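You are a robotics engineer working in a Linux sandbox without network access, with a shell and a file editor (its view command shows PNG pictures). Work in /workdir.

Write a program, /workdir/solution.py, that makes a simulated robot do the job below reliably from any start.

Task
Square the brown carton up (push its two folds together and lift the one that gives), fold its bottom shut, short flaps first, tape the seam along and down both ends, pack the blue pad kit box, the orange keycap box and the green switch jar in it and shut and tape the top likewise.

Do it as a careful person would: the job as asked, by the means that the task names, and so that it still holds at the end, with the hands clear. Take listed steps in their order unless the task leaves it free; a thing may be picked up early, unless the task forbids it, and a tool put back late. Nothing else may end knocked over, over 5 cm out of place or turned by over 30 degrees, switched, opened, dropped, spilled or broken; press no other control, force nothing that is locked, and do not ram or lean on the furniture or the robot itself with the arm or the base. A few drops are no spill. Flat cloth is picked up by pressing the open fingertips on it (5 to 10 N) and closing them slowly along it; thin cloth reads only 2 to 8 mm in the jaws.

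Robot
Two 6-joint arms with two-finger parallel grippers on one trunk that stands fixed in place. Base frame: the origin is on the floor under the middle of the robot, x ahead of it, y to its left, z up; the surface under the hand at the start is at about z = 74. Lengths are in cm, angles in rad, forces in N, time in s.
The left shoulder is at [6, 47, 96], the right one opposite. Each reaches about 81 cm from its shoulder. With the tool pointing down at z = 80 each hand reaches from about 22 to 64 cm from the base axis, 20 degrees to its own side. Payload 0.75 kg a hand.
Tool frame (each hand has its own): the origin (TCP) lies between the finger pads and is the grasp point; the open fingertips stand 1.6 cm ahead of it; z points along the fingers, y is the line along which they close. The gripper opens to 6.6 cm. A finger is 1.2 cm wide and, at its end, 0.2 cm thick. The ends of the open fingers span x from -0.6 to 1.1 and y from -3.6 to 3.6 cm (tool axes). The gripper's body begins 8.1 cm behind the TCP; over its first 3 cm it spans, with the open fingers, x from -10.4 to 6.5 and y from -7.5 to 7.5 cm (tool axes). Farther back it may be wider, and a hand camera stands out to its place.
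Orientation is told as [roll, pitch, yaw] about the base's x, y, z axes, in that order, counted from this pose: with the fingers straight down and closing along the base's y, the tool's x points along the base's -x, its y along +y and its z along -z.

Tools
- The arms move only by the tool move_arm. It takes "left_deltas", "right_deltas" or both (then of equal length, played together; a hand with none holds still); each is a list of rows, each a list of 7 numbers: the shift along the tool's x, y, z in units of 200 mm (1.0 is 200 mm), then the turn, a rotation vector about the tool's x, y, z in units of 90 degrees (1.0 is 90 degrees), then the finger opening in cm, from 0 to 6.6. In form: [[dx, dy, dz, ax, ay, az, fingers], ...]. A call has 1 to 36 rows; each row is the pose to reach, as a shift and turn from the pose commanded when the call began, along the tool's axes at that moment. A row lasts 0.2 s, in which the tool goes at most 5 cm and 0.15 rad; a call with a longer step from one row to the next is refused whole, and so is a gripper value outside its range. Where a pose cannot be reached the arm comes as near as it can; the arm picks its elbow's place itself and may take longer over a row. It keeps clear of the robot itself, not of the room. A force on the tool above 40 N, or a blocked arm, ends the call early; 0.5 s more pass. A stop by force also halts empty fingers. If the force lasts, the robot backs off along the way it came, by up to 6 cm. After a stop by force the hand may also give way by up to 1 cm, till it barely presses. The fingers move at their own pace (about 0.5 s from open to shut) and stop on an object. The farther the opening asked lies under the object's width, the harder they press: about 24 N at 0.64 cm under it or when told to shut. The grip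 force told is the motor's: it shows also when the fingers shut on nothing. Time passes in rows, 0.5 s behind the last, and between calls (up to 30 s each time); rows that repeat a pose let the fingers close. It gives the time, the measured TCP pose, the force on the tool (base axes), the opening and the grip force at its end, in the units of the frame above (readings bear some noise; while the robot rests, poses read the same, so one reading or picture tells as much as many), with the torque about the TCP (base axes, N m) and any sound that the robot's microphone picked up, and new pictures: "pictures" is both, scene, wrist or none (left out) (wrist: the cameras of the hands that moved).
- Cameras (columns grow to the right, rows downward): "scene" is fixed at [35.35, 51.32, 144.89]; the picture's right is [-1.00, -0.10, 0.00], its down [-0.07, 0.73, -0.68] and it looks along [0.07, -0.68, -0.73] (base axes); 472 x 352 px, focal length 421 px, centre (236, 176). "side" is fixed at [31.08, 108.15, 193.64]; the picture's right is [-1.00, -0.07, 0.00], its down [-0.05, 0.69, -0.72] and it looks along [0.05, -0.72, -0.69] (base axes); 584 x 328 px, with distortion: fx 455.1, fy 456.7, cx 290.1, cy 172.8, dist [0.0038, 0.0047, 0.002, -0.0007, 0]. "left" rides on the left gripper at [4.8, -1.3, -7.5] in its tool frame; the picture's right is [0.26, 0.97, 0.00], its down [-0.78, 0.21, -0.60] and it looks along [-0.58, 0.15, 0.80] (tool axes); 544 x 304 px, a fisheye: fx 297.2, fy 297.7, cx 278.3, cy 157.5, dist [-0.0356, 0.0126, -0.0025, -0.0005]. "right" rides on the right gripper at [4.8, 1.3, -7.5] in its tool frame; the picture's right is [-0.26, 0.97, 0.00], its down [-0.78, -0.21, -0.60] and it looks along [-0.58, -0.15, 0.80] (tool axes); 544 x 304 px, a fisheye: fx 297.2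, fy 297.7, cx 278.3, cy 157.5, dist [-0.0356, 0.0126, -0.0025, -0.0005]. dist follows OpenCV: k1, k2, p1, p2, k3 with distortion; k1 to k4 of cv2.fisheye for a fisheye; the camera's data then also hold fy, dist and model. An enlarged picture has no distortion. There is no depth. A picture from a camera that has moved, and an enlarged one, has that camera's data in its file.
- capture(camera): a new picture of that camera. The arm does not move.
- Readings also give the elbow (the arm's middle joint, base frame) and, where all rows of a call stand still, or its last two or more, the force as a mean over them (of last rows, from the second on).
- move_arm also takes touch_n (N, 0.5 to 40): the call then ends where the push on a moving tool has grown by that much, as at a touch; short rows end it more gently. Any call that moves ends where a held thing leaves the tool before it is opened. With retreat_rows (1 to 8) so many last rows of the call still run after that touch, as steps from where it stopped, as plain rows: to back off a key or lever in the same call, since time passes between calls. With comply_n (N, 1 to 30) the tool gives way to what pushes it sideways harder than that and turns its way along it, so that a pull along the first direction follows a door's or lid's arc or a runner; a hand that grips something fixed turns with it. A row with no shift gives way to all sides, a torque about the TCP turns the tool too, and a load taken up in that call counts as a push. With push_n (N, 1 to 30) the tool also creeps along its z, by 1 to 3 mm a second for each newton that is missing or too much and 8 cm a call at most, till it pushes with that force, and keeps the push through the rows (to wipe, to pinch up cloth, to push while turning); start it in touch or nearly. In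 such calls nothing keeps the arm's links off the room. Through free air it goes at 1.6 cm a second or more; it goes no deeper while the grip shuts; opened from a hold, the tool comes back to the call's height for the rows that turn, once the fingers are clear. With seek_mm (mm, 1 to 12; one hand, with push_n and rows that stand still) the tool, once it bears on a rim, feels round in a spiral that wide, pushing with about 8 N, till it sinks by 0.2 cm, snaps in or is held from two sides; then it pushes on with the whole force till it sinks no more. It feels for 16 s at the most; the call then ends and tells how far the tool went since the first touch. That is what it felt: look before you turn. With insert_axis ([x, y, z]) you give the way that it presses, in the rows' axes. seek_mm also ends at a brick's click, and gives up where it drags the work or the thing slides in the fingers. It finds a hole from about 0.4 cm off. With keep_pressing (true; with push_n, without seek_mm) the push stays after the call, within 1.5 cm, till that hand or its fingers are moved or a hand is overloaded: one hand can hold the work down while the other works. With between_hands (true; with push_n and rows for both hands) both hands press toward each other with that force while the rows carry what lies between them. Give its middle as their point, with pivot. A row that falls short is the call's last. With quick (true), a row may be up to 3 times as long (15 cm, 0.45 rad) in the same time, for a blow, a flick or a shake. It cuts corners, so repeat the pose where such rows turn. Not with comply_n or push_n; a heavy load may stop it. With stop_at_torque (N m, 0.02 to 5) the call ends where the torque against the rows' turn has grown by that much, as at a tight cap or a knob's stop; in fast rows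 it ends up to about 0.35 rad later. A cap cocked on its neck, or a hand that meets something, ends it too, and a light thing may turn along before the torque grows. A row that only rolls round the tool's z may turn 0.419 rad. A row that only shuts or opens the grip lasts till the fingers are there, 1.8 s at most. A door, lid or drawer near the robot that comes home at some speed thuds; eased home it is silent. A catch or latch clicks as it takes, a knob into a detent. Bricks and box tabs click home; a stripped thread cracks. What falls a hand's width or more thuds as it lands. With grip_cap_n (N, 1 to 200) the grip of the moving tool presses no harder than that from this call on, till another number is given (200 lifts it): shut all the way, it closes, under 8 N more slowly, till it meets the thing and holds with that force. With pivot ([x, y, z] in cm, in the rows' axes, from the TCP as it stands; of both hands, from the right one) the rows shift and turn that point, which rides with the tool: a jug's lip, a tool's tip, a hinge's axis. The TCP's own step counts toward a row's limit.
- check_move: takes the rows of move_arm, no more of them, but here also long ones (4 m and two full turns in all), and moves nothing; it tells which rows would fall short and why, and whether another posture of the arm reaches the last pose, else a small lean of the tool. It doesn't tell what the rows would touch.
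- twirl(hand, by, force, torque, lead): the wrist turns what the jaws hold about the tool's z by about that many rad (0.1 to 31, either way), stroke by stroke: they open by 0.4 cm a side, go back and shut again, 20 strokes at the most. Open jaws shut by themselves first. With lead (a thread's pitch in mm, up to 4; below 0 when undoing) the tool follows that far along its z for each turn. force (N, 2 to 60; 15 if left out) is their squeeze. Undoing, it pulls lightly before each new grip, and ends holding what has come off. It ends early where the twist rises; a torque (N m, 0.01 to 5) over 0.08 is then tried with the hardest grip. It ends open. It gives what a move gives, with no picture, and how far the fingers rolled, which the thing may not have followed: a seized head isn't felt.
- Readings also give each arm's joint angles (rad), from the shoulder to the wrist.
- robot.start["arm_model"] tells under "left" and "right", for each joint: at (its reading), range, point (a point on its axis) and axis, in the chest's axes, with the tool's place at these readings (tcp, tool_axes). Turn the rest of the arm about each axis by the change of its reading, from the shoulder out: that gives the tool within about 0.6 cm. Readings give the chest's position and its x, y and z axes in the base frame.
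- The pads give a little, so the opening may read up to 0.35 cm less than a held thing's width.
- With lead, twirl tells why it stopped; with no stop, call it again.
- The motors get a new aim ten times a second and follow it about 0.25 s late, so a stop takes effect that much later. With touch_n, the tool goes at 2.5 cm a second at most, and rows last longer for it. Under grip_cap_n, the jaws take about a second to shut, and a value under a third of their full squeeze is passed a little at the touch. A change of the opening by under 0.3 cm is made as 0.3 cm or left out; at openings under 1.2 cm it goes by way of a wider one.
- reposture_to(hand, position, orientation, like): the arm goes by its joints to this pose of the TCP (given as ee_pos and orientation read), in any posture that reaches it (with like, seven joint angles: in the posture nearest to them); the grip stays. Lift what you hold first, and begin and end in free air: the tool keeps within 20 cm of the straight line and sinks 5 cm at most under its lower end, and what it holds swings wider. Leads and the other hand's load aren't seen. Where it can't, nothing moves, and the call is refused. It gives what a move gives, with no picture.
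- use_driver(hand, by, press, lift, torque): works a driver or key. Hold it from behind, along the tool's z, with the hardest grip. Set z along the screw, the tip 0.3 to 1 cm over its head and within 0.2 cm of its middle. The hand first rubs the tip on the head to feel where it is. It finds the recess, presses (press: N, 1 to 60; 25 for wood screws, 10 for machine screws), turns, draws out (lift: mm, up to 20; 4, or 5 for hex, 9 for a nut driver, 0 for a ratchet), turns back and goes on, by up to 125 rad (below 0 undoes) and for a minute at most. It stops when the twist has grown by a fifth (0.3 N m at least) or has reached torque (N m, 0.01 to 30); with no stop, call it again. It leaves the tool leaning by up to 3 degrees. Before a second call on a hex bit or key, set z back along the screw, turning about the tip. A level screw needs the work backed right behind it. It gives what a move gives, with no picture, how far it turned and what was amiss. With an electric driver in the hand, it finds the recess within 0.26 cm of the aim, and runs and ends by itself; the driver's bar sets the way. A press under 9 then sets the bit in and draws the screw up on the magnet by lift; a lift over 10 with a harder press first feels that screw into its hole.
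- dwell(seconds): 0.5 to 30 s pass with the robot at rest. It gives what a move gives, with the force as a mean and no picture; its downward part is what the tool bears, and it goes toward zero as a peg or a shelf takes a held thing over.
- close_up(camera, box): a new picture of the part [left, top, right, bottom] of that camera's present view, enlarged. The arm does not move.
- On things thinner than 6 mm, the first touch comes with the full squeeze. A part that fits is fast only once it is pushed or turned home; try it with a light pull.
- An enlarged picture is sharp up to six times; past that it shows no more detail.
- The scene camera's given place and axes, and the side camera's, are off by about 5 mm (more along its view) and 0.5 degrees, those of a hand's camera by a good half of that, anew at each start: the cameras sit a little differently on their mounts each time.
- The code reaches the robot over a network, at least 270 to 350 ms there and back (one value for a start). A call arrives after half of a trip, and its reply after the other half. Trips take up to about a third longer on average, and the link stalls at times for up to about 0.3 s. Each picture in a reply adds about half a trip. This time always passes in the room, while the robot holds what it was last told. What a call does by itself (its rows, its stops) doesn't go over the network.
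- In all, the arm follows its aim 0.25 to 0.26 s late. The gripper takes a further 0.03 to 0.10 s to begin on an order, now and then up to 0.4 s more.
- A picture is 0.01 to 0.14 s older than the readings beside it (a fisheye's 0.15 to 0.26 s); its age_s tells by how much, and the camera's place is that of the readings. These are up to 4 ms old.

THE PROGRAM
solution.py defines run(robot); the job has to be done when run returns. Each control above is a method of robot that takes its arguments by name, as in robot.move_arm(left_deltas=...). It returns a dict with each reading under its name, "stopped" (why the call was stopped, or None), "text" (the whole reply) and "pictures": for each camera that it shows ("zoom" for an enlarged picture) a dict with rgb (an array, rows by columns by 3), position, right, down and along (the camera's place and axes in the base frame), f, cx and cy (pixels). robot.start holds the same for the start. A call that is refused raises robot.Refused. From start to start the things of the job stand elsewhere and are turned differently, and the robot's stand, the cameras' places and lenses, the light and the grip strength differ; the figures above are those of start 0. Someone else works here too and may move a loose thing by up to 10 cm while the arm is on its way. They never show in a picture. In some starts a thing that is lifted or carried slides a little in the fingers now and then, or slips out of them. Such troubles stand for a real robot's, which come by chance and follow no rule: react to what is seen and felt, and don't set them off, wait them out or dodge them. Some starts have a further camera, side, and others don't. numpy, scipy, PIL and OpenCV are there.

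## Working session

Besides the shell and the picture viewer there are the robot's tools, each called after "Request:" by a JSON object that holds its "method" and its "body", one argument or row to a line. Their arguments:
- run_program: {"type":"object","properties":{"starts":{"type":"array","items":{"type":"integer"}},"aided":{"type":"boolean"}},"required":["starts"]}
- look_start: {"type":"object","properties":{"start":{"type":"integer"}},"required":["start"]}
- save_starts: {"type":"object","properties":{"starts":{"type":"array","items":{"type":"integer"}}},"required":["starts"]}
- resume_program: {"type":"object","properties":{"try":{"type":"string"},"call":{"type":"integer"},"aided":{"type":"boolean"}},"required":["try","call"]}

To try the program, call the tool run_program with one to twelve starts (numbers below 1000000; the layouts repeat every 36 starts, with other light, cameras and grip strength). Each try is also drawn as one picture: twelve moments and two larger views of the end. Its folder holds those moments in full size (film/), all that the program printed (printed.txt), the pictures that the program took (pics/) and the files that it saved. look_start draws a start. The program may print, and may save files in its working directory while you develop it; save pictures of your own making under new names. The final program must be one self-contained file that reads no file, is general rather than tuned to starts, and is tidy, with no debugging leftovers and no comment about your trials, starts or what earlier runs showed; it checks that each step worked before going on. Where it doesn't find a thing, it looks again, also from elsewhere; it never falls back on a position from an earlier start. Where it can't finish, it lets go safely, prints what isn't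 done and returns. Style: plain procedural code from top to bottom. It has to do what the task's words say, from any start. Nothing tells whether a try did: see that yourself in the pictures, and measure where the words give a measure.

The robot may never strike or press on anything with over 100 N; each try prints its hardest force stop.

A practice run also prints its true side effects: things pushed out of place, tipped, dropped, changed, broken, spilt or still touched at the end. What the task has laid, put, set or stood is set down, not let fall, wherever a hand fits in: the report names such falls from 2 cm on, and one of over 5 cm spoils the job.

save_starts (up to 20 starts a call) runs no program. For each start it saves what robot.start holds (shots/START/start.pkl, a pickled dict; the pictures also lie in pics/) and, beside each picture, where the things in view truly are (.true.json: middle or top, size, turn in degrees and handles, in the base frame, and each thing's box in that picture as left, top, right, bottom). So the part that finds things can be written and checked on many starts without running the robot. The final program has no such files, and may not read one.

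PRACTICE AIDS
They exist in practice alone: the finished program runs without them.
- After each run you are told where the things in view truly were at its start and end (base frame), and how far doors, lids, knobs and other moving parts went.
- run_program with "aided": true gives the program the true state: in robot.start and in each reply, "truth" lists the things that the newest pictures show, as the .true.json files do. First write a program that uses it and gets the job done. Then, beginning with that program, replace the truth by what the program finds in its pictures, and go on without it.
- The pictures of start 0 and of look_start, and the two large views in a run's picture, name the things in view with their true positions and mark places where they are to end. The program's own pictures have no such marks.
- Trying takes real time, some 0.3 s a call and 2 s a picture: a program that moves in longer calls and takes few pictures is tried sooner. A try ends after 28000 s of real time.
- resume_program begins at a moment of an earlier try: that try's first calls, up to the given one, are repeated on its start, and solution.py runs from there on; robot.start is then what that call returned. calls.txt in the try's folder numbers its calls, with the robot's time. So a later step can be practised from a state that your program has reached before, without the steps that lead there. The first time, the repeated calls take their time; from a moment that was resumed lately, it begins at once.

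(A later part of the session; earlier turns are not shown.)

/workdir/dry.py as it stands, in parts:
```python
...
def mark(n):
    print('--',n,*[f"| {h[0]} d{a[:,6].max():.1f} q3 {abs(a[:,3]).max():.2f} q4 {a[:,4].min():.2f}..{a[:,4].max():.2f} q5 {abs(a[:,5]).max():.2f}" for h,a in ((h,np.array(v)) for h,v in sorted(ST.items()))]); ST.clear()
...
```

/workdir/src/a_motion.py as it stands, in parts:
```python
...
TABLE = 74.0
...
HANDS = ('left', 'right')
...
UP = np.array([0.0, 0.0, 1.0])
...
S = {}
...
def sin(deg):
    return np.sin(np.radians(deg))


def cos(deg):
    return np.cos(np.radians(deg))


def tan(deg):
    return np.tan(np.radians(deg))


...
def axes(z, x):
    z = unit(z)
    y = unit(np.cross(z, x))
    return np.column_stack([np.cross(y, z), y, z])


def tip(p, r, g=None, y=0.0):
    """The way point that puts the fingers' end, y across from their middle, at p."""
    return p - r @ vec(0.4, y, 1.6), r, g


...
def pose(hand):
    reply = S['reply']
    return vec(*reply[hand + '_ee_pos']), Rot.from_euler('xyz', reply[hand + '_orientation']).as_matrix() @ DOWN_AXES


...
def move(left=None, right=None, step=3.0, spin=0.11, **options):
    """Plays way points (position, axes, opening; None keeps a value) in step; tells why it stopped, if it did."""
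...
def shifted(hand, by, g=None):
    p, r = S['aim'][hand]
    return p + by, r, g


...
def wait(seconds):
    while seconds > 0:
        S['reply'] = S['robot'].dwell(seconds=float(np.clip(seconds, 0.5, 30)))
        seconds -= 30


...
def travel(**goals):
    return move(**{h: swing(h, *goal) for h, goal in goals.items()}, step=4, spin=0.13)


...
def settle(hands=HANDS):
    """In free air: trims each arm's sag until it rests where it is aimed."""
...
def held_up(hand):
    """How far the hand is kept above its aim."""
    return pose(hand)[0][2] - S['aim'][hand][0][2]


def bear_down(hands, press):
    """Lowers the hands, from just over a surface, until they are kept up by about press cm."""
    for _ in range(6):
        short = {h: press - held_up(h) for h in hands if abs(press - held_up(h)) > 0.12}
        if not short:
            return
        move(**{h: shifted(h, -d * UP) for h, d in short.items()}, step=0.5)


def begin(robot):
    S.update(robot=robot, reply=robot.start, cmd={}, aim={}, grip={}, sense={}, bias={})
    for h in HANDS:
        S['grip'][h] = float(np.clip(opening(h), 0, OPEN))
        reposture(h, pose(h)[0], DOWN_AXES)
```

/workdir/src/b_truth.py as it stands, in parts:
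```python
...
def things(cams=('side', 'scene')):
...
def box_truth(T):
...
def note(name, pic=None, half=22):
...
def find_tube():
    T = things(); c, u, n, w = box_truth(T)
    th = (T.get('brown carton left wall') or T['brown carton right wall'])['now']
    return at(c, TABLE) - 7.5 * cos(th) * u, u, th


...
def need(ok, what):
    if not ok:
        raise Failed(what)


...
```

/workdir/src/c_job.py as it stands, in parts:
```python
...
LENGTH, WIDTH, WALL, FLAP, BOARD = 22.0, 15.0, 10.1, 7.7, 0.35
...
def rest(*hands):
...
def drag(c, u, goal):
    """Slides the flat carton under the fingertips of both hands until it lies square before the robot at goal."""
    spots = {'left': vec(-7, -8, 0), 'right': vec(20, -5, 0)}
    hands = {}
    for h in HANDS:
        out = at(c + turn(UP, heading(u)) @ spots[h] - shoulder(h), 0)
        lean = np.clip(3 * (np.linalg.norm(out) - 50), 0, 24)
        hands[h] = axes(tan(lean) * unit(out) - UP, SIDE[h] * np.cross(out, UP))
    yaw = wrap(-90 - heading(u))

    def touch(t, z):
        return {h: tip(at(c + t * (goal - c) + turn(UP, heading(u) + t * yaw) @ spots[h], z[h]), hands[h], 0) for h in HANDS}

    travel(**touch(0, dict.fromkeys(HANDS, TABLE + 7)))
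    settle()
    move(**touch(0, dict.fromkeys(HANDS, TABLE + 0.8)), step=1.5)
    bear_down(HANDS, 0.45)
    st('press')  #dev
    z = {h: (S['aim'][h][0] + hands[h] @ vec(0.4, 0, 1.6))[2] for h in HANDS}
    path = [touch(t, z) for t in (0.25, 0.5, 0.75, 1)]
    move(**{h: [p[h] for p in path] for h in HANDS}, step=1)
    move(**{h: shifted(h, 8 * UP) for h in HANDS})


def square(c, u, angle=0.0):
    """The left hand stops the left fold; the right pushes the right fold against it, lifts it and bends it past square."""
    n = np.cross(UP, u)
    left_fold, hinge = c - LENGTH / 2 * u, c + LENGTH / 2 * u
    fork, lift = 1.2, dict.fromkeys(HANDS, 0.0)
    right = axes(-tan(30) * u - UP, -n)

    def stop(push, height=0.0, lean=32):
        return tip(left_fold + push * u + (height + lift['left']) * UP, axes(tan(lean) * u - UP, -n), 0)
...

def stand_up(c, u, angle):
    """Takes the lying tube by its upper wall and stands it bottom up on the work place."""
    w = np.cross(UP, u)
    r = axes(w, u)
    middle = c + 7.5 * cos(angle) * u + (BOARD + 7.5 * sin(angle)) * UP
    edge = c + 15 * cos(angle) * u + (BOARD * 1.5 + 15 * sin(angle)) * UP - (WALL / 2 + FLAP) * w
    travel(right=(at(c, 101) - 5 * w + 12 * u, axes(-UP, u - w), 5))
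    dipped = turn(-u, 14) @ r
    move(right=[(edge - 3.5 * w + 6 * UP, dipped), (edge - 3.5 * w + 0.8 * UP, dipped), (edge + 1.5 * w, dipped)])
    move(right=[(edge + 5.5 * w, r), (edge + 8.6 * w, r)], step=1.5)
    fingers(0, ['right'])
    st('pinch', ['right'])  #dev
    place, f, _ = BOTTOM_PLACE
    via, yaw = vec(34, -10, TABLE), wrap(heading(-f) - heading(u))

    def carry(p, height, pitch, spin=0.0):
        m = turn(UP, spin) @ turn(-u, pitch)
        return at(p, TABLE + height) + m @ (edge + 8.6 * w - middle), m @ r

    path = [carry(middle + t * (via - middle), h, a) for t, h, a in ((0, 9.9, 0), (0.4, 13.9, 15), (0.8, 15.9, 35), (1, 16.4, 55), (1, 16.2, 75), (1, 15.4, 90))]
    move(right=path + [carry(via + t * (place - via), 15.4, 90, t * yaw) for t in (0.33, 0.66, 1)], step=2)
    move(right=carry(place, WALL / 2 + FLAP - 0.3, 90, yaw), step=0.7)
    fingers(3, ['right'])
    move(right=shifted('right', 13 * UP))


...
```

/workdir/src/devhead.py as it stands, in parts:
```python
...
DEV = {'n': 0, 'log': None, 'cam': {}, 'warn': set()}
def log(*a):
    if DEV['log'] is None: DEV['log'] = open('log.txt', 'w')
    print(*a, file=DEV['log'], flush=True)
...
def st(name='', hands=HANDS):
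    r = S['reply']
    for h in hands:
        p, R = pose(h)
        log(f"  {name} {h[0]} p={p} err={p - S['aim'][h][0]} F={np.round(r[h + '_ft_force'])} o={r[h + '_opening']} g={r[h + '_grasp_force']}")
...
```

```bash
cd /workdir && cat src/devhead.py src/b_truth.py src/d_main.py build.py dry.py
```

```text
import os, glob, pickle
from PIL import Image
np.set_printoptions(precision=1, suppress=True, linewidth=200)
DEV = {'n': 0, 'log': None, 'cam': {}, 'warn': set()}
def log(*a):
    if DEV['log'] is None: DEV['log'] = open('log.txt', 'w')
    print(*a, file=DEV['log'], flush=True)
def save(pic, name):
    DEV['n'] += 1
    Image.fromarray(pic['rgb']).save(f"s{DEV['n']:02d}_{str(name).replace(' ','_')}.png")
def zoom(name, p, half=25, cam='side'):
    rb = S['robot']
    if cam not in DEV['cam']: DEV['cam'][cam] = rb.capture(camera=cam)['pictures'][cam]
    c = DEV['cam'][cam]; d = np.asarray(p, float) - c['position']; z = d @ c['along']
    u = np.array([c['cx'] + c['f'] * (d @ c['right']) / z, c['cy'] + c['f'] * (d @ c['down']) / z]); H, W = c['rgb'].shape[:2]
    h = min(half * c['f'] / z, H / 2); w = h * W / H
    u[0] = np.clip(u[0], w, W - w); u[1] = np.clip(u[1], h, H - h)
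    save(rb.close_up(camera=cam, box=[int(u[0] - w), int(u[1] - h), int(u[0] + w), int(u[1] + h)])['pictures']['zoom'], name)
def shot(name, cam):
    r = S['robot'].capture(camera=cam); save(r['pictures'][cam], name); return r
def st(name='', hands=HANDS):
    r = S['reply']
    for h in hands:
        p, R = pose(h)
        log(f"  {name} {h[0]} p={p} err={p - S['aim'][h][0]} F={np.round(r[h + '_ft_force'])} o={r[h + '_opening']} g={r[h + '_grasp_force']}")
class Spy:
    def __init__(s, rb): s.rb = rb; s.start = rb.start; s.Refused = rb.Refused; s.n = 0
    def __getattr__(s, name):
        f = getattr(s.rb, name)
        def g(**k):
            s.n += 1
            r = f(**k)
            for l in (r.get('text') or '').split('\n'):
                if 'out of reach' in l or 'heard' in l or 'left the' in l: log('  TEXT', s.n, l[:160])
            if r.get('stopped'): log('  STOPPED', s.n, r['stopped'][:110])
            return r
        return g
def mark(name):
    os.makedirs('state', exist_ok=True)
    pickle.dump({k: v for k, v in S.items() if k != 'robot'} | {'reply': {a: b for a, b in S['reply'].items() if a != 'pictures'}}, open(f"state/{S['robot'].n}.pkl", 'wb'))
    log(f"== {name} call {S['robot'].n} t={S['reply']['clock']:.0f}")
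def start(robot, run=None, call=0):
    rb = Spy(robot)
    if run is None: begin(rb)
    else:
        S.update(pickle.load(open(glob.glob(f'/workdir/runs/{run}*/state/{call}.pkl')[0], 'rb'))); S['robot'] = rb; rb.n = call
    return rb
_lead = lead
def lead(h, p, r):
    q, d = joints(h, p, r), stretch(h, p, r)
    bad = [i for i in range(6) if q[i] < LOW[i] + .05 or q[i] > HIGH[i] - .05] + (['far'] if d > 59.3 else [])
    key = (h, tuple(bad), S['robot'].n)
    if bad and key not in DEV['warn']: DEV['warn'].add(key); log('  LIMIT', S['robot'].n, h, bad, p, np.round(q, 2).tolist(), round(d, 1))
    return _lead(h, p, r)


# ---------------------------------------------------------------- truth stubs (dev)
def things(cams=('side', 'scene')):
    T = {}
    for cam in cams:
        try:
            r = S['robot'].capture(camera=cam)
        except Exception:
            continue
        T.update({t['name']: t for t in r.get('truth') or []})
    S.setdefault('T', {}).update(T)
    return T


def box_truth(T):
    g = lambda n: T.get('brown carton ' + n)
    us = [s * vec(*g(n)['axis']) for n, s in (('front bottom flap', -1), ('front top flap', 1), ('back bottom flap', 1), ('back top flap', -1)) if g(n)]
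    ws = [-vec(*g(n)['axis']) for n in ('left wall', 'back wall', 'right wall') if g(n)]
    u = unit(np.sum(us, 0)); w = unit(ws[0]); n = np.cross(u, w)
    if 'brown carton' in T and g('back wall'): c = (vec(*T['brown carton']['centre']) + vec(*g('back wall')['centre'])) / 2
    elif 'brown carton' in T: c = vec(*T['brown carton']['centre']) + 7.68 * n
    else: c = vec(*g('back wall')['centre']) - 7.68 * n
    return c, u, n, w


def note(name, pic=None, half=22):
    T = things(); s = f"{name}: t={S['reply']['clock']:.0f} "
    try:
        c, u, n, w = box_truth(T); s += f"c={c} az={heading(u):.0f} w={w} "
    except Exception: c = vec(36, -5, 85)
    for k, t in sorted(T.items()):
        if 'now' in t and ('flap' in k and abs(t['now']) > 2 or 'left wall' in k):
            x = k.split()[2:]; s += f"{x[0][:2]}{x[1][0].upper()}={t['now']:.0f} "
    log(s)
    if pic: zoom(name, c + 3 * UP if pic is True else pic, half, 'side')


def find_flat():
    t = things().get('brown carton') or S['T']['brown carton']
    return at(t['centre'], TABLE), way(t['yaw'])


def find_tube():
    T = things(); c, u, n, w = box_truth(T)
    th = (T.get('brown carton left wall') or T['brown carton right wall'])['now']
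    return at(c, TABLE) - 7.5 * cos(th) * u, u, th


def find_standing(near):
    c, u, n, w = box_truth(things())
    return at(c, TABLE), way(heading(near) + wrap(heading(u) - heading(near), 180))


def find_item(name):
    t = things(('side', 'scene', 'left')).get(name) or S['T'][name]
    return at(t['centre'], TABLE), way(t['yaw'])


def find_gun():
    t = things(('right',)).get('red tape gun')
    for p in ((30, -42, 108), (28, -55, 108), (36, -50, 108)):
        if t is None:
            travel(right=(vec(*p), DOWN_AXES, OPEN))
            t = things(('right',)).get('red tape gun')
    return at(t['centre'], TABLE), way(t['yaw'])


def need(ok, what):
    if not ok:
        raise Failed(what)


def flaps(*names):
    T = things(); end = 'bottom' if box_truth(T)[3][2] < 0 else 'top'
    return [T[k]['now'] for k in (f'brown carton {n} {end} flap' for n in names) if k in T] or [90]


def run(robot):
    robot = start(robot)
    try:
        job()
    except Failed as e:
        log('FAILED', e)


def job():
    rest(*HANDS)
    c, u = find_flat()
    gun, nose = find_gun()
    log('flat', c, heading(u), 'gun', gun, heading(nose), {n: (find_item(n)[0], round(heading(find_item(n)[1]))) for n in ITEMS})
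    roll = gun + turn(UP, heading(nose)) @ vec(3.55, 0.9, 0)
    goal = vec(39, max(-9, roll[1] + 5.35 + 6 + 26), TABLE)
    clear_room(c, u, goal)
    mark('cleared')
    drag(c, u, goal)
    c, u = find_flat()
    log('dragged', c, heading(u), goal)
    mark('dragged')
    square(c, u)
    note('squared', True); mark('squared')
    rest('left')
    need(75 < find_tube()[2] < 105, 'square')
    stand_up(*find_tube())
    note('standing', True); mark('standing')
    need(box_truth(things())[3][2] < -0.99, 'stand')
    close_end(BOTTOM_PLACE, 165, 22, 0)
    flip(*find_standing(BOTTOM_PLACE[1]))
    note('flipped', True); mark('flipped')
    need(box_truth(things())[3][2] > 0.99, 'flip')
    rest(*HANDS)
    spread_longs(*find_standing(TOP_PLACE[1]), TOP_PLACE[2])
    note('spread'); mark('spread')
    rest('right')
    for name in ITEMS:
        pack(name, *find_standing(TOP_PLACE[1]))
    note('packed', True, 14); mark('packed')
    close_end(TOP_PLACE, 140, 70, -30)
import sys
parts=sys.argv[1:] or ['a_motion','devhead','b_truth','c_job','d_main']
open('/workdir/solution.py','w').write(''.join(open(f'/workdir/src/{p}.py').read() for p in parts))
import sys,os,json,glob; sys.path.insert(0,'/workdir'); os.chdir('/tmp')
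import solution as M
from solution import *
DEV['log']=sys.stdout
n=int(sys.argv[1]) if len(sys.argv)>1 else 6
T={t['name']:t for f in glob.glob(f'/workdir/shots/{n}/pics/*.true.json') for t in json.load(open(f))['things']}
class Fake:
    Refused=Exception
    start=pickle.load(open(f'/workdir/shots/{n}/start.pkl','rb'))
    def __getattr__(s,name):
        def f(**k):
            r=dict(S['reply']); r['stopped']=None; r['text']=''; r['truth']=[]
            for h in S['aim']:
                p,R=S['aim'][h]; r[h+'_ee_pos']=list(p); r[h+'_orientation']=list(Rot.from_matrix(R@DOWN_AXES.T).as_euler('xyz'))
            return r
        return f
for k in ('st','zoom','shot','gun_note','bear_down'): setattr(M,k,lambda *a,**k:None)
M.note=lambda n,*a: None
ST={}
l0=M.lead
def lead(h,p,r):
    ST.setdefault(h,[]).append(np.r_[joints(h,p,r),stretch(h,p,r)]); return l0(h,p,r)
M.lead=lead
def mark(n):
    print('--',n,*[f"| {h[0]} d{a[:,6].max():.1f} q3 {abs(a[:,3]).max():.2f} q4 {a[:,4].min():.2f}..{a[:,4].max():.2f} q5 {abs(a[:,5]).max():.2f}" for h,a in ((h,np.array(v)) for h,v in sorted(ST.items()))]); ST.clear()
M.mark=mark
t0=M.take_item
def take_item(n,pitches=(0,)):
    o=t0(n,pitches); S['held']=n,o; return o
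M.take_item=take_item
f0=M.fingers
def fingers(g,hands,**k):
    f0(g,hands,**k)
    if g>0 and 'held' in S:
        n,(p,al,tcp,r)=S.pop('held'); p1,r1=S['aim']['left']; m=r1@r.T
        T[n]['centre']=p1+m@(p-tcp); T[n]['yaw']=heading(m@al)
M.fingers=fingers
M.things=lambda *a:{}
M.need=lambda *a:None
M.flaps=lambda *a:[90]
M.box_truth=lambda T:[UP]*4
t=T['brown carton']; flat=[at(t['centre'],74),way(t['yaw'])]
M.find_flat=lambda: tuple(flat)
d0=M.drag
def drag(c,u,g): d0(c,u,g); flat[:]=g,way(-90)
M.drag=drag
M.find_tube=lambda:(*flat,90)
M.find_standing=lambda f:(BOTTOM_PLACE if f@BOTTOM_PLACE[1]>0.99999 else TOP_PLACE)[:2]
M.find_item=lambda n:(at(T[n]['centre'],74),way(T[n]['yaw']))
g=T.get('red tape gun') or dict(centre=[t['centre'][0]+2,t['centre'][1]-37,0],yaw=-10)
M.find_gun=lambda:(at(g['centre'],74),way(g['yaw']))
M.run(Fake())
```

```bash
cd /workdir && ls runs | tail -12; for r in runs/038_start0 runs/040_start0 runs/040_start6 runs/039*; do echo "#### $r"; cat $r/log.txt | cut -c1-220; done; cat last.sh; cat mont.py
```

```text
031_start6
032_start6
033_start6
034_start6
035_start6
036_start6
037_start6
038_start0
038_start6
039_start4
040_start0
040_start6
#### runs/038_start0
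flat [ 39.6 -15.   74. ] -97.0 gun [ 51.7 -55.6  74. ] -13.0 {'orange keycap box': (array([45.7, 14.4, 74. ]), -87), 'blue pad kit box': (array([33.4,  8.4, 74. ]), 163), 'green switch jar': (array([53.6,  9.1, 74. ]), -
aside orange keycap box [45.7 14.4 74. ] -2.1 (np.float64(3.0924563552535362), np.float32(2.4984498), array([50., 21., 74.]), array([-0.7,  0.7,  0. ]))
  took orange keycap box l p=[45.8 14.2 84. ] err=[ 0.1  0.2 -0.4] F=[ 0.  1. -5.] o=4.7 g=10.2
aside blue pad kit box [33.4  8.4 74. ] -7.2 (np.float64(2.983076790068754), np.float32(2.0), array([29., 21., 74.]), array([0., 1., 0.]))
  took blue pad kit box l p=[33.8  8.6 84.6] err=[ 0.   0.3 -0.6] F=[ 0. -0. -8.] o=5.35 g=11.3
aside green switch jar [53.6  9.1 74. ] -99 (np.float64(2.788017316341835), np.float32(2.5), array([39., 27., 74.]), array([1., 0., 0.]))
  took green switch jar l p=[53.5  9.1 84.8] err=[-0.2  0.1 -1.1] F=[ 1. -1. -6.] o=4.7 g=11.2
== cleared call 125 t=102
  press l p=[32.8 -6.4 76.7] err=[ 0.2 -0.1  0.5] F=[-3.  4.  7.] o=0.0 g=17.8
  press r p=[ 32.3 -34.8  76.8] err=[-0.1 -0.2  0.4] F=[-1. -1. 12.] o=0.0 g=18.7
dragged [37.3 -9.2 74. ] -90.0 [37. -9. 74.]
== dragged call 134 t=129
  table l p=[37.8  4.7 75.7] err=[0.1 0.1 0.3] F=[-5.  5.  4.] o=0.0 g=18.3
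  table r p=[ 37.7 -38.7  76.3] err=[0.  0.1 0.5] F=[-9. -4. 19.] o=1.23 g=0.0
lift {'left': np.float64(0.33312304614972277), 'right': np.float64(0.569359353944904)}
  pop l p=[39.1  1.9 75.7] err=[1.4 1.3 0.4] F=[-9. 21. 13.] o=0.0 g=17.8
  pop r p=[ 38.2 -36.4  77.6] err=[ 0.5 -1.9 -0.3] F=[  1. -14.  -2.] o=1.05 g=0.1
pop: t=144 c=[ 38.  -17.4  75.3] az=-91 w=[ 1. -0. -0.] leW=7 
  89 l p=[38.7  3.3 75.3] err=[1.  0.6 0.2] F=[ 3. -0.  0.] o=0.0 g=17.9
  89 r p=[ 37.9 -22.1  90.2] err=[ 0.2 -0.2  0.3] F=[-5. -5.  3.] o=1.3 g=0.2
89: t=153 c=[37.6 -9.4 82. ] az=-91 w=[ 1. -0. -0.] leW=90 
  134 l p=[37.8 19.1 93.8] err=[0.1 0.2 0.3] F=[ 6. -3. -3.] o=0.0 g=17.7
  134 r p=[ 37.7 -11.6  86.6] err=[-0.   0.5  0.6] F=[-4. -2.  4.] o=1.35 g=1.1
134: t=161 c=[37.3 -3.5 80.1] az=-90 w=[ 1. -0. -0.] leW=130 
squared: t=174 c=[37.2 -9.2 81.8] az=-90 w=[ 1. -0. -0.] leW=85 
== squared call 158 t=174
  TEXT 165 right hand out of reach, approached as far as the arm can: row 19 (row 19: the arm would meet the robot's body; short by 2.0 cm and 0.0 rad)
  TEXT 166 right hand out of reach, approached as far as the arm can: row 2 (row 2: the arm would meet the robot's body; short by 1.2 cm and 0.0 rad)
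  pinch r p=[22.8 -8.9 91.4] err=[ 0.1  0.  -0. ] F=[-6. -4.  6.] o=0.0 g=19.0
standing: t=210 c=[44.5 -9.7 81.7] az=-94 w=[ 1.  -0.1 -0. ] leW=78 
== standing call 175 t=210
  LIMIT 177 left ['far'] [ 40.3   7.8 106.1] [0.75, 0.68, 0.56, 0.27, 1.89, -1.81] 59.6
  LIMIT 178 left ['far'] [ 41.8   5.  102.4] [0.75, 0.94, 0.21, 0.35, 1.98, -2.34] 60.6
  LIMIT 179 left ['far'] [ 41.8   5.  102.4] [0.75, 0.94, 0.21, 0.35, 1.98, -2.34] 60.6
  LIMIT 180 left ['far'] [ 41.8   5.  102.4] [0.75, 0.94, 0.21, 0.35, 1.98, -2.34] 60.6
  LIMIT 181 left ['far'] [ 42.7   4.2 101.7] [0.75, 0.95, 0.21, 0.34, 1.97, -2.35] 61.4
  TEXT 182 left hand out of reach, approached as far as the arm can: row 1 (row 1: the arm is stretched; short by 2.0 cm and 0.017 rad)
  LIMIT 182 left ['far'] [ 42.5   4.4 101.5] [0.75, 0.96, 0.21, 0.35, 1.97, -2.35] 61.1
  TEXT 183 left hand out of reach, approached as far as the arm can: row 1 (row 1: the arm is stretched; short by 0.8 cm and 0.017 rad)
  90 l p=[ 42.1   5.1 101.8] err=[0. 0. 0.] F=[-1. -0. -3.] o=4.0 g=0.1
  90 r p=[ 42.7 -19.3 103.6] err=[0. 0. 0.] F=[2. 2. 1.] o=4.0 g=0.0
s90: t=224 c=[44.5 -9.7 81.7] az=-94 w=[ 1.  -0.1 -0. ] leW=78 
  LIMIT 185 left ['far'] [ 42.3   4.6 101.1] [0.75, 0.96, 0.21, 0.33, 1.96, -2.35] 60.6
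  TEXT 186 left hand out of reach, approached as far as the arm can: row 4 (row 4: the arm is stretched; short by 0.8 cm and 0.0 rad)
  over l p=[ 42.8   3.7 101.6] err=[0. 0. 0.] F=[0. 2. 1.] o=0.0 g=19.4
  over r p=[ 41.9 -17.2 101.8] err=[0. 0. 0.] F=[0. 1. 4.] o=0.0 g=19.1
over: t=227 c=[44.5 -9.7 81.7] az=-94 w=[ 1.  -0.1 -0. ] leW=78 
  LIMIT 190 left ['far'] [ 43.    2.8 100.1] [0.78, 0.98, 0.21, 0.3, 1.88, -2.36] 60.7
  TEXT 191 left hand out of reach, approached as far as the arm can: row 2 (row 2: the arm is stretched; short by 1.5 cm and 0.017 rad)
shorts: t=253 c=[44.5 -9.7 81.7] az=-94 w=[ 1.  -0.1 -0. ] leW=78 
== shorts call 193 t=253
  LIMIT 195 left ['far'] [ 42.6   2.7 100.8] [0.79, 0.96, 0.21, 0.29, 1.88, -2.27] 60.6
  LIMIT 196 left ['far'] [40.4  2.5 98.2] [0.82, 1.01, 0.21, 0.29, 1.95, -0.7] 60.6
  LIMIT 197 left ['far'] [40.4  2.5 98.2] [0.82, 1.01, 0.21, 0.29, 1.95, -0.7] 60.6
  LIMIT 198 left ['far'] [40.4  2.5 98.2] [0.82, 1.01, 0.21, 0.29, 1.95, -0.7] 60.6
  LIMIT 199 left ['far'] [41.4  1.5 98.3] [0.82, 1.01, 0.21, 0.29, 1.94, -0.7] 62.0
  TEXT 200 left hand out of reach, approached as far as the arm can: row 1 (row 1: the arm is stretched; short by 1.4 cm and 0.0 rad)
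  LIMIT 200 left ['far'] [40.8  2.2 96.6] [0.82, 1.04, 0.21, 0.29, 1.97, -0.71] 61.6
  LIMIT 200 left [4, 'far'] [ 48.5 -10.3  99.5] [0.81, 1.12, 0.21, 0.53, 2.17, -0.58] 80.8
  TEXT 201 left hand out of reach, approached as far as the arm can: row 1 (row 1: the arm is stretched; short by 1.0 cm and 0.035 rad)
l60: t=265 c=[44.5 -9.7 81.7] az=-94 w=[ 1.  -0.1 -0. ] leW=78 
  LIMIT 203 left ['far'] [40.8  2.1 96.4] [0.82, 1.05, 0.21, 0.29, 1.98, -0.71] 61.9
  LIMIT 203 left [4, 'far'] [46.7 -7.9 95. ] [0.83, 1.16, 0.21, 0.42, 2.16, -0.65] 77.5
  LIMIT 203 left [1, 4, 'far'] [47.7 -9.6 94.8] [0.84, 1.17, 0.21, 0.45, 2.19, -0.64] 80.1
  LIMIT 203 right [5] [40.6 -9.9 92.4] [1.01, 0.37, 1.65, -0.68, 0.87, 3.01] 45.2
  TEXT 204 left hand out of reach, approached as far as the arm can: row 1 (row 1: the arm is stretched; short by 1.4 cm and 0.07 rad)
  longs l p=[40.2  3.1 95.8] err=[0. 0. 0.] F=[-1.  1. -0.] o=0.0 g=18.0
  longs r p=[ 36.5  -9.6 105.6] err=[0. 0. 0.] F=[ 8. 10.  3.] o=0.0 g=19.0
longs: t=268 c=[44.5 -9.7 81.7] az=-94 w=[ 1.  -0.1 -0. ] leW=78 
  LIMIT 208 left ['far'] [40.9  1.9 95.8] [0.82, 1.06, 0.21, 0.3, 2.0, -0.7] 62.5
  LIMIT 208 left [4, 'far'] [46.1 -6.8 96.1] [0.83, 1.14, 0.21, 0.41, 2.15, -0.65] 76.0
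  TEXT 209 left hand out of reach, approached as far as the arm can: row 1 (row 1: the arm is stretched; short by 1.5 cm and 0.07 rad)
released: t=292 c=[44.5 -9.7 81.7] az=-94 w=[ 1.  -0.1 -0. ] leW=78 
== longs call 211 t=292
  LIMIT 215 left ['far'] [40.9  2.3 96.1] [0.81, 0.99, 0.31, 0.28, 1.87, -0.74] 60.5
  LIMIT 216 left ['far'] [ 43.8  -1.6 102. ] [0.81, 0.96, 0.21, 0.32, 1.67, -0.75] 60.6
  LIMIT 217 left ['far'] [ 43.8  -1.6 102. ] [0.81, 0.96, 0.21, 0.32, 1.67, -0.75] 60.6
  LIMIT 218 left ['far'] [ 43.8  -1.6 102. ] [0.81, 0.96, 0.21, 0.32, 1.67, -0.75] 60.6
  LIMIT 219 left ['far'] [ 44.1  -1.9 101.2] [0.81, 0.97, 0.21, 0.32, 1.65, -0.76] 60.7
  TEXT 220 left hand out of reach, approached as far as the arm can: row 3 (row 3: the arm is stretched; short by 1.0 cm and 0.0 rad)
  LIMIT 220 left ['far'] [44.2 -2.1 99.3] [0.81, 0.93, 0.37, 0.32, 1.56, -0.79] 60.4
  hold l p=[45.  -3.4 91.7] err=[ 0.  -0.5 -0.6] F=[ 6. -7.  8.] o=3.95 g=0.1
hold: t=310 c=[44.5 -9.8 81.7] az=-94 w=[ 1.  -0.1 -0. ] leW=76 
== hold call 224 t=310
#### runs/040_start0
flat [ 39.6 -15.   74. ] -97.0 gun [ 51.7 -55.6  74. ] -13.0 {'orange keycap box': (array([45.7, 14.4, 74. ]), -87), 'blue pad kit box': (array([33.4,  8.4, 74. ]), 163), 'green switch jar': (array([53.6,  9.1, 74. ]), -
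aside orange keycap box [45.7 14.4 74. ] -2.1 (np.float64(3.0924563552535362), np.float32(2.4984498), array([50., 21., 74.]), array([-0.7,  0.7,  0. ]))
  took orange keycap box l p=[45.8 14.2 84. ] err=[ 0.1  0.2 -0.4] F=[-0.  1. -5.] o=4.7 g=10.4
aside blue pad kit box [33.4  8.4 74. ] -7.1 (np.float64(2.988986590382793), np.float32(2.4984498), array([30., 21., 74.]), array([0., 1., 0.]))
  took blue pad kit box l p=[33.5  8.4 84.7] err=[-0.2  0.1 -0.5] F=[-0.  0. -8.] o=5.35 g=10.9
aside green switch jar [53.6  9.1 74. ] -99 (np.float64(2.788017316341835), np.float32(2.5), array([39., 27., 74.]), array([1., 0., 0.]))
  took green switch jar l p=[53.3  9.2 84.9] err=[-0.4  0.2 -1. ] F=[ 1. -0. -5.] o=4.7 g=11.3
== cleared call 126 t=104
  press l p=[32.9 -6.4 77.3] err=[ 0.3 -0.1  0.4] F=[  5. -11.  -3.] o=0.0 g=17.6
  press r p=[ 32.5 -34.8  76.6] err=[ 0.1 -0.2  0.5] F=[-5. -4. 24.] o=0.0 g=19.1
dragged [41.2 -9.6 74. ] -96.00000000000001 [39. -9. 74.]
== dragged call 136 t=132
lift {'left': np.float64(0.3431230461497279), 'right': np.float64(0.4743593539448909)}
  in l p=[43.1  2.  75.8] err=[0.3 0.3 0. ] F=[-9. 10.  6.] o=0.0 g=18.1
  in r p=[ 39.1 -36.5  76.4] err=[ 0.3 -0.1  0. ] F=[-6. -1.  3.] o=1.2 g=0.0
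  pop l p=[43.5  0.9 75.8] err=[0.8 0.7 0.3] F=[-9. 13.  9.] o=0.0 g=18.5
  pop r p=[ 39.1 -34.8  77.8] err=[ 0.1  0.  -0.1] F=[-4. -2. -1.] o=1.2 g=0.0
pop: t=148 c=[ 40.3 -18.2  74.7] az=-96 w=[ 1.  -0.1 -0. ] leW=2 
  89 l p=[42.9  2.1 75.5] err=[ 0.1 -0.1  0.2] F=[ 3. -3. -1.] o=0.0 g=18.2
  89 r p=[ 40.3 -22.3  85. ] err=[ 0.  -0.1 -0.1] F=[ 2. -0.  3.] o=1.2 g=0.0
89: t=165 c=[ 40.3 -18.4  74.7] az=-96 w=[ 1.  -0.1 -0. ] leW=2 
press 5.687867732189474
squared: t=170 c=[ 40.3 -18.4  74.7] az=-96 w=[ 1.  -0.1 -0. ] leW=2 
== squared call 162 t=170
FAILED square
#### runs/040_start6
flat [47.3 -4.  74. ] -90.0 gun [ 49.3 -42.   74. ] -10.0 {'orange keycap box': (array([49.8, 21. , 74. ]), -90), 'blue pad kit box': (array([37.4, 24. , 74. ]), 142), 'green switch jar': (array([60.3, 19. , 74. ]), -90)
aside blue pad kit box [37.4 24.  74. ] -3.5 (np.float64(3.1894690161983137), np.float32(2.5), array([37., 27., 74.]), array([1., 0., 0.]))
  took blue pad kit box l p=[37.7 24.  84.7] err=[-0.   0.2 -0.5] F=[ 0.  0. -7.] o=5.32 g=10.0
aside green switch jar [60.3 19.  74. ] -99 (np.float64(2.6636588024025603), np.float32(2.0), array([31., 18., 74.]), array([0., 1., 0.]))
  took green switch jar l p=[60.2 19.1 84.6] err=[-0.2  0.2 -1.2] F=[ 1. -2. -5.] o=4.71 g=11.3
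== cleared call 112 t=77
  press l p=[39.4  3.6 76.5] err=[0.  0.  0.4] F=[-4.  5.  9.] o=0.0 g=19.7
  press r p=[ 42.6 -24.3  76.8] err=[0.1 0.  0.4] F=[-2. -3. 10.] o=0.0 g=22.0
dragged [39.4 -4.4 74. ] -90.0 [39.  -4.4 74. ]
== dragged call 122 t=105
lift {'left': np.float64(0.3531230461497188), 'right': np.float64(0.10435935394490059)}
  in l p=[40.   7.5 75.7] err=[ 0.2  0.4 -0. ] F=[-8. 12.  6.] o=0.0 g=20.1
  in r p=[ 40.2 -32.   76. ] err=[ 0.4 -0.7  0. ] F=[-4. -6.  4.] o=1.14 g=0.1
  pop l p=[41.   7.  75.7] err=[1.2 1.6 0.2] F=[-14.  25.  17.] o=0.0 g=19.6
  pop r p=[ 40.8 -32.2  77.2] err=[ 1.  -2.5 -0.4] F=[ -2. -16.   0.] o=0.99 g=0.1
pop: t=120 c=[ 40.3 -12.4  75.2] az=-90 w=[ 1. -0. -0.] leW=6 
  89 l p=[40.9  7.7 75.7] err=[1.1 0.2 0.4] F=[ 3. -0.  4.] o=0.0 g=19.2
  89 r p=[ 40.5 -17.2  90.4] err=[ 0.7 -0.2  0.6] F=[6. 1. 2.] o=1.22 g=0.7
89: t=130 c=[40.  -4.6 82. ] az=-89 w=[ 1.  0. -0.] leW=90 
press 0.6578677321894872
  134 r p=[39.9 -7.1 85.8] err=[ 0.1 -0.2  0. ] F=[-5. -6.  2.] o=1.18 g=0.1
134: t=138 c=[34.5 11.6 82.2] az=-74 w=[ 1.   0.3 -0. ] leW=28 
squared: t=153 c=[35.6 -5.2 78.3] az=-64 w=[ 0.9  0.4 -0. ] leW=32 
== squared call 148 t=153
FAILED square
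#### runs/039_start4
0 89.5 -12 . X X X X
0 89.5 -6 . X X X X
0 89.5 0 . X X X X
0 89.5 6 . X X X X
0 92 -12 . . . . .
0 92 -6 . . . . .
0 92 0 . . . . .
0 92 6 . . . . .
0 95 -12 . . . . .
0 95 -6 . . . . .
0 95 0 . . . . .
0 95 6 . . . . .
15 89.5 -12 . . . . .
15 89.5 -6 . . . . .
15 89.5 0 . . . . .
15 89.5 6 . . . . .
15 92 -12 . . . . .
15 92 -6 . . . . .
15 92 0 . . . . .
15 92 6 . . . . .
15 95 -12 . . . . .
15 95 -6 . . . . .
15 95 0 . . . . .
15 95 6 . . . . .
right hand would fall short: row 1 (row 1: the arm would meet the robot's body; short by 4.3 cm and 0.0 rad; no clear posture reaches the last pose from here; it does with the tool turned by [0.0, 0.262, 0.0] rad about t
every row is in reach
{'at': [0.67893, 0.01204, 0.0, 1.542, 0.0007, 1.60745, 0.67771], 'range': [[-3.05433, 3.05433], [-1.81514, 1.22173], [0.0, 0.0], [0.03491, 3.10669], [-3.05433, 3.05433], [-1.8326, 2.19911], [-3.05433, 3.05433]], 'point':
#!/bin/bash
# usage: last.sh cols scale [glob]
cd /workdir; d=$(ls -d runs/*/ | sort -V | tail -1); echo $d; date +%T; cat $d/log.txt 2>/dev/null | sed -E "s/(ba|fr|le|ri)[BT]=-?[01] //g; s/(ba|ri)W=[0-9]+ //g"
ls $d/s${3:-[0-9]*}.png >/dev/null 2>&1 && python3 mont.py ${1:-3} ${2:-1} $d/s${3:-[0-9]*}.png
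tail -1 $d/calls.txt
import sys
from PIL import Image, ImageDraw
def mont(files,out='v/m.png',cols=3,scale=1.0):
    ims=[Image.open(f).convert('RGB') for f in files]
    if scale!=1: ims=[i.resize((int(i.size[0]*scale),int(i.size[1]*scale)),Image.LANCZOS) for i in ims]
    W=max(i.size[0] for i in ims);H=max(i.size[1] for i in ims)
    cols=min(cols,len(ims))
    M=Image.new('RGB',(W*cols,H*((len(ims)+cols-1)//cols)))
    for k,i in enumerate(ims):
        ImageDraw.Draw(i).text((2,2),files[k].split('/')[-1][:-4],fill=(0,255,255))
        M.paste(i,((k%cols)*W,(k//cols)*H))
    M.save(out)
if __name__=='__main__':
    mont(sys.argv[3:],cols=int(sys.argv[1]),scale=float(sys.argv[2]))
```

```bash
cd /workdir && python3 - <<'EOF'
import re
a=open('src/a_motion.py').read()
i=a.index('def bear_down'); j=a.index('def begin')
a=a[:i]+'''def bear_down(hands, press, most=3.0, free=None):
    """Lowers hands that have just come down near a surface until it keeps them up by press; tells whether it does."""
    lag = {h: held_up(h) if free is None else free for h in hands}
    floor = {h: S['aim'][h][0][2] - most for h in hands}
    while True:
        short = {h: press + lag[h] - held_up(h) for h in hands}
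        short = {h: d for h, d in short.items() if d > 0.08}
        if not short or any(S['aim'][h][0][2] < floor[h] for h in short):
            return not short
        if move(**{h: shifted(h, -max(d, 0.15) * UP) for h, d in short.items()}, step=0.5):
            return True


'''+a[j:]
open('src/a_motion.py','w').write(a)
c=open('src/c_job.py').read()
i=c.index('def square('); j=c.index('def stand_up')
c=c[:i]+'''def square(c, u, angle, fork):
    """The left hand stops the left fold; the right pushes the right fold against it, lifts it and bends it past square."""
    n = np.cross(UP, u)
    left_fold, hinge = c - LENGTH / 2 * u, c + LENGTH / 2 * u
    flat, lift = angle < 12, dict.fromkeys(HANDS, 0.0)
    right = axes(-tan(30 if flat else 35) * u - UP, -n)

    def stop(push, height=0.0, lean=32):
        return tip(left_fold + push * u + (height + lift['left']) * UP, axes(tan(lean) * u - UP, -n), 0)

    def corner(p):
        if flat:
            return tip(p + lift['right'] * UP, right, fork, np.sign(right[2, 1]) * (fork / 2 + 0.2))
        return tip(p - 1.5 * u - 0.9 * UP, right, 4.5)

    def arc(deg, push=0.0, press=0.0):
        return corner(hinge + ((WIDTH - press) * cos(deg) - push) * u + (BOARD + (WIDTH - press) * sin(deg)) * UP)

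    def edge(out, height=0.0):
        return corner(hinge + (WIDTH + out) * u + (height + fork / 2 + 0.2) * UP)

    if flat:
        travel(left=stop(-2, 7), right=edge(2, 7))
        settle()
        move(left=stop(-2, 1), right=edge(2, 1), step=1.5)
        bear_down(HANDS, 0.3)
        table = {h: pose(h)[0][2] for h in HANDS}
        lift.update(left=table['left'] - stop(0)[0][2], right=table['right'] - edge(0)[0][2])
        log('lift', np.round(list(lift.values()), 2).tolist())  #dev
        low = dict.fromkeys(HANDS, -0.15)
        for out in (1.6, 1.2, 0.7, 0.1, -0.5):
            move(left=stop(-out, low['left']), right=edge(out, low['right']), step=0.5)
            log('   hover', [round(float(pose(h)[0][2] - table[h]), 2) for h in HANDS], [round(float(held_up(h)), 2) for h in HANDS])  #dev
            for h in HANDS:
                low[h] -= max(pose(h)[0][2] - table[h] - 0.05, 0)
        st('in')  #dev
        move(left=[stop(p, -0.2) for p in (0.8, 1.4, 2.0)], right=[edge(-p, 1.7) for p in (1.0, 1.6, 2.2)], step=0.3)
        st('pop'); note('pop')  #dev
        steps = [(14, 2.0), (22, 1.6), (35, 1.0), (50, 0.5), (70, 0.3), (84, 0.2), (90, 0.1)]
    else:
        travel(left=stop(-2, 7), right=(arc(angle, -6)[0] + 3 * UP, right, 4.5))
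        settle()
        move(left=stop(-2, 1), right=arc(angle, -5, -0.8), step=1.5)
        bear_down(['left'], 0.3)
        lift['left'] = pose('left')[0][2] - stop(0)[0][2]
        move(left=stop(0, -0.15), right=arc(angle, 0, -0.8), step=0.8)
        steps = [(a, 0.3) for a in np.linspace(angle, 90, 6)[1:]]
    move(left=[stop(min(p, 1.5), -0.2, np.clip(a - 10, 32, 43)) for a, p in steps],
         right=[arc(a, p, a / 200 if flat else -0.6) for a, p in steps], step=0.7)
    st('90'); note('90')  #dev
    held = bear_down(['right'], 0.8, 2.5, 0.0)
    press = arc(90)[0][2] - S['aim']['right'][0][2]
    st('pressed', ['right']); log('press', round(press, 2), held)  #dev
    if held and not DEV.get('skip'):
        move(right=arc(95, 0, press), step=0.7)
        move(left=[stop(-6, 3, 43), stop(-16, 18, 43)])
        move(right=[arc(a, 0, press) for a in range(100, 133, 4)], step=1)
        st('132', ['right']); note('132')  #dev
        wait(15)
        move(right=[arc(a, 0, press - 0.6) for a in range(126, 85, -6)], step=1.2)
        move(right=shifted('right', 3 * u + 4 * UP))
    else:
        move(right=[arc(a) for a in (80, 65, 50, 35)] + [arc(35, -6)], step=1.5)
        move(left=stop(-6, 8, 43), right=shifted('right', 10 * UP))


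'''+c[j:]
c=c.replace("move(**touch(0, dict.fromkeys(HANDS, TABLE + 0.8)), step=1.5)\n    bear_down(HANDS, 0.45)","move(**touch(0, dict.fromkeys(HANDS, TABLE + 2)), step=1.5)\n    bear_down(HANDS, 0.45)")
open('src/c_job.py','w').write(c)
d=open('src/d_main.py').read()
d=d.replace("""    square(c, u)
    note('squared', True); mark('squared')
    rest('left')
    need(75 < find_tube()[2] < 105, 'square')
""","""    for k, fork in enumerate((1.1, 1.3, 0.9, 1.1)):
        c, u, angle = find_tube()
        if angle > 80:
            break
        DEV['skip'] = k == 0 and round(S['T']['brown carton']['centre'][1] * 10) % 3 == 0
        square(c, u, angle, fork)
        note('squared', True); mark('squared')
    rest('left')
    need(80 < find_tube()[2] < 105, 'square')
""")
d=d.replace("""    need(box_truth(things())[3][2] < -0.99, 'stand')
""","""    need(box_truth(things())[3][2] < -0.99, 'stand')
    return
""")
open('src/d_main.py','w').write(d)
EOF
python3 build.py && sed -i "s/M.find_tube=lambda:(\*flat,90)/TH=[2,38,90,90,90,90,90]\nM.find_tube=lambda:(*flat,TH.pop(0))\nS['T']=T/; s/for k in ('st','zoom','shot','gun_note','bear_down'): setattr(M,k,lambda \*a,\*\*k:None)/for k in ('st','zoom','shot','gun_note','bear_down'): setattr(M,k,lambda *a,**k:True)/" dry.py && python3 dry.py 0 | cut -c1-200 | tail -20
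```

```text
flat [ 39.6 -15.   74. ] -97.0 gun [ 41.6 -52.   74. ] -10.0 {'orange keycap box': (array([45.7, 14.4, 74. ]), -87), 'blue pad kit box': (array([33.4,  8.4, 74. ]), 163), 'green switch jar': (array([5
aside orange keycap box [45.7 14.4 74. ] -2.1 (np.float64(3.0924563552535362), np.float32(2.4984498), array([50., 21., 74.]), array([-0.7,  0.7,  0. ]))
aside blue pad kit box [33.4  8.4 74. ] -7.1 (np.float64(2.988986590382793), np.float32(2.4984498), array([30., 21., 74.]), array([0., 1., 0.]))
aside green switch jar [53.6  9.1 74. ] -99 (np.float64(2.7751231738650537), np.float32(2.5), array([38., 27., 74.]), array([1., 0., 0.]))
-- cleared | l d58.3 q3 0.02 q4 0.46..1.66 q5 0.92 | r d47.6 q3 0.00 q4 1.53..1.63 q5 0.70
dragged [39. -9. 74.] -90.0 [39. -9. 74.]
-- dragged | l d51.7 q3 0.03 q4 0.44..0.77 q5 1.56 | r d40.1 q3 0.00 q4 0.54..1.58 q5 1.68
lift [1.0, 1.0]
   hover [-0.15, -0.15] [0.0, 0.0]
   hover [-0.15, -0.15] [0.0, 0.0]
   hover [-0.15, -0.15] [0.0, 0.0]
   hover [-0.15, -0.15] [0.0, 0.0]
   hover [-0.15, -0.15] [0.0, 0.0]
press 0.45 True
-- squared | l d48.9 q3 1.30 q4 0.53..0.65 q5 1.42 | r d38.9 q3 0.89 q4 0.70..1.21 q5 1.49
press -0.6 True
-- squared | l d47.4 q3 1.31 q4 0.53..0.91 q5 0.46 | r d43.2 q3 0.85 q4 0.69..1.17 q5 0.60
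-- standing | l d43.2 q3 0.87 q4 0.96..1.62 q5 0.24 | r d54.3 q3 1.77 q4 1.01..1.56 q5 1.31
```

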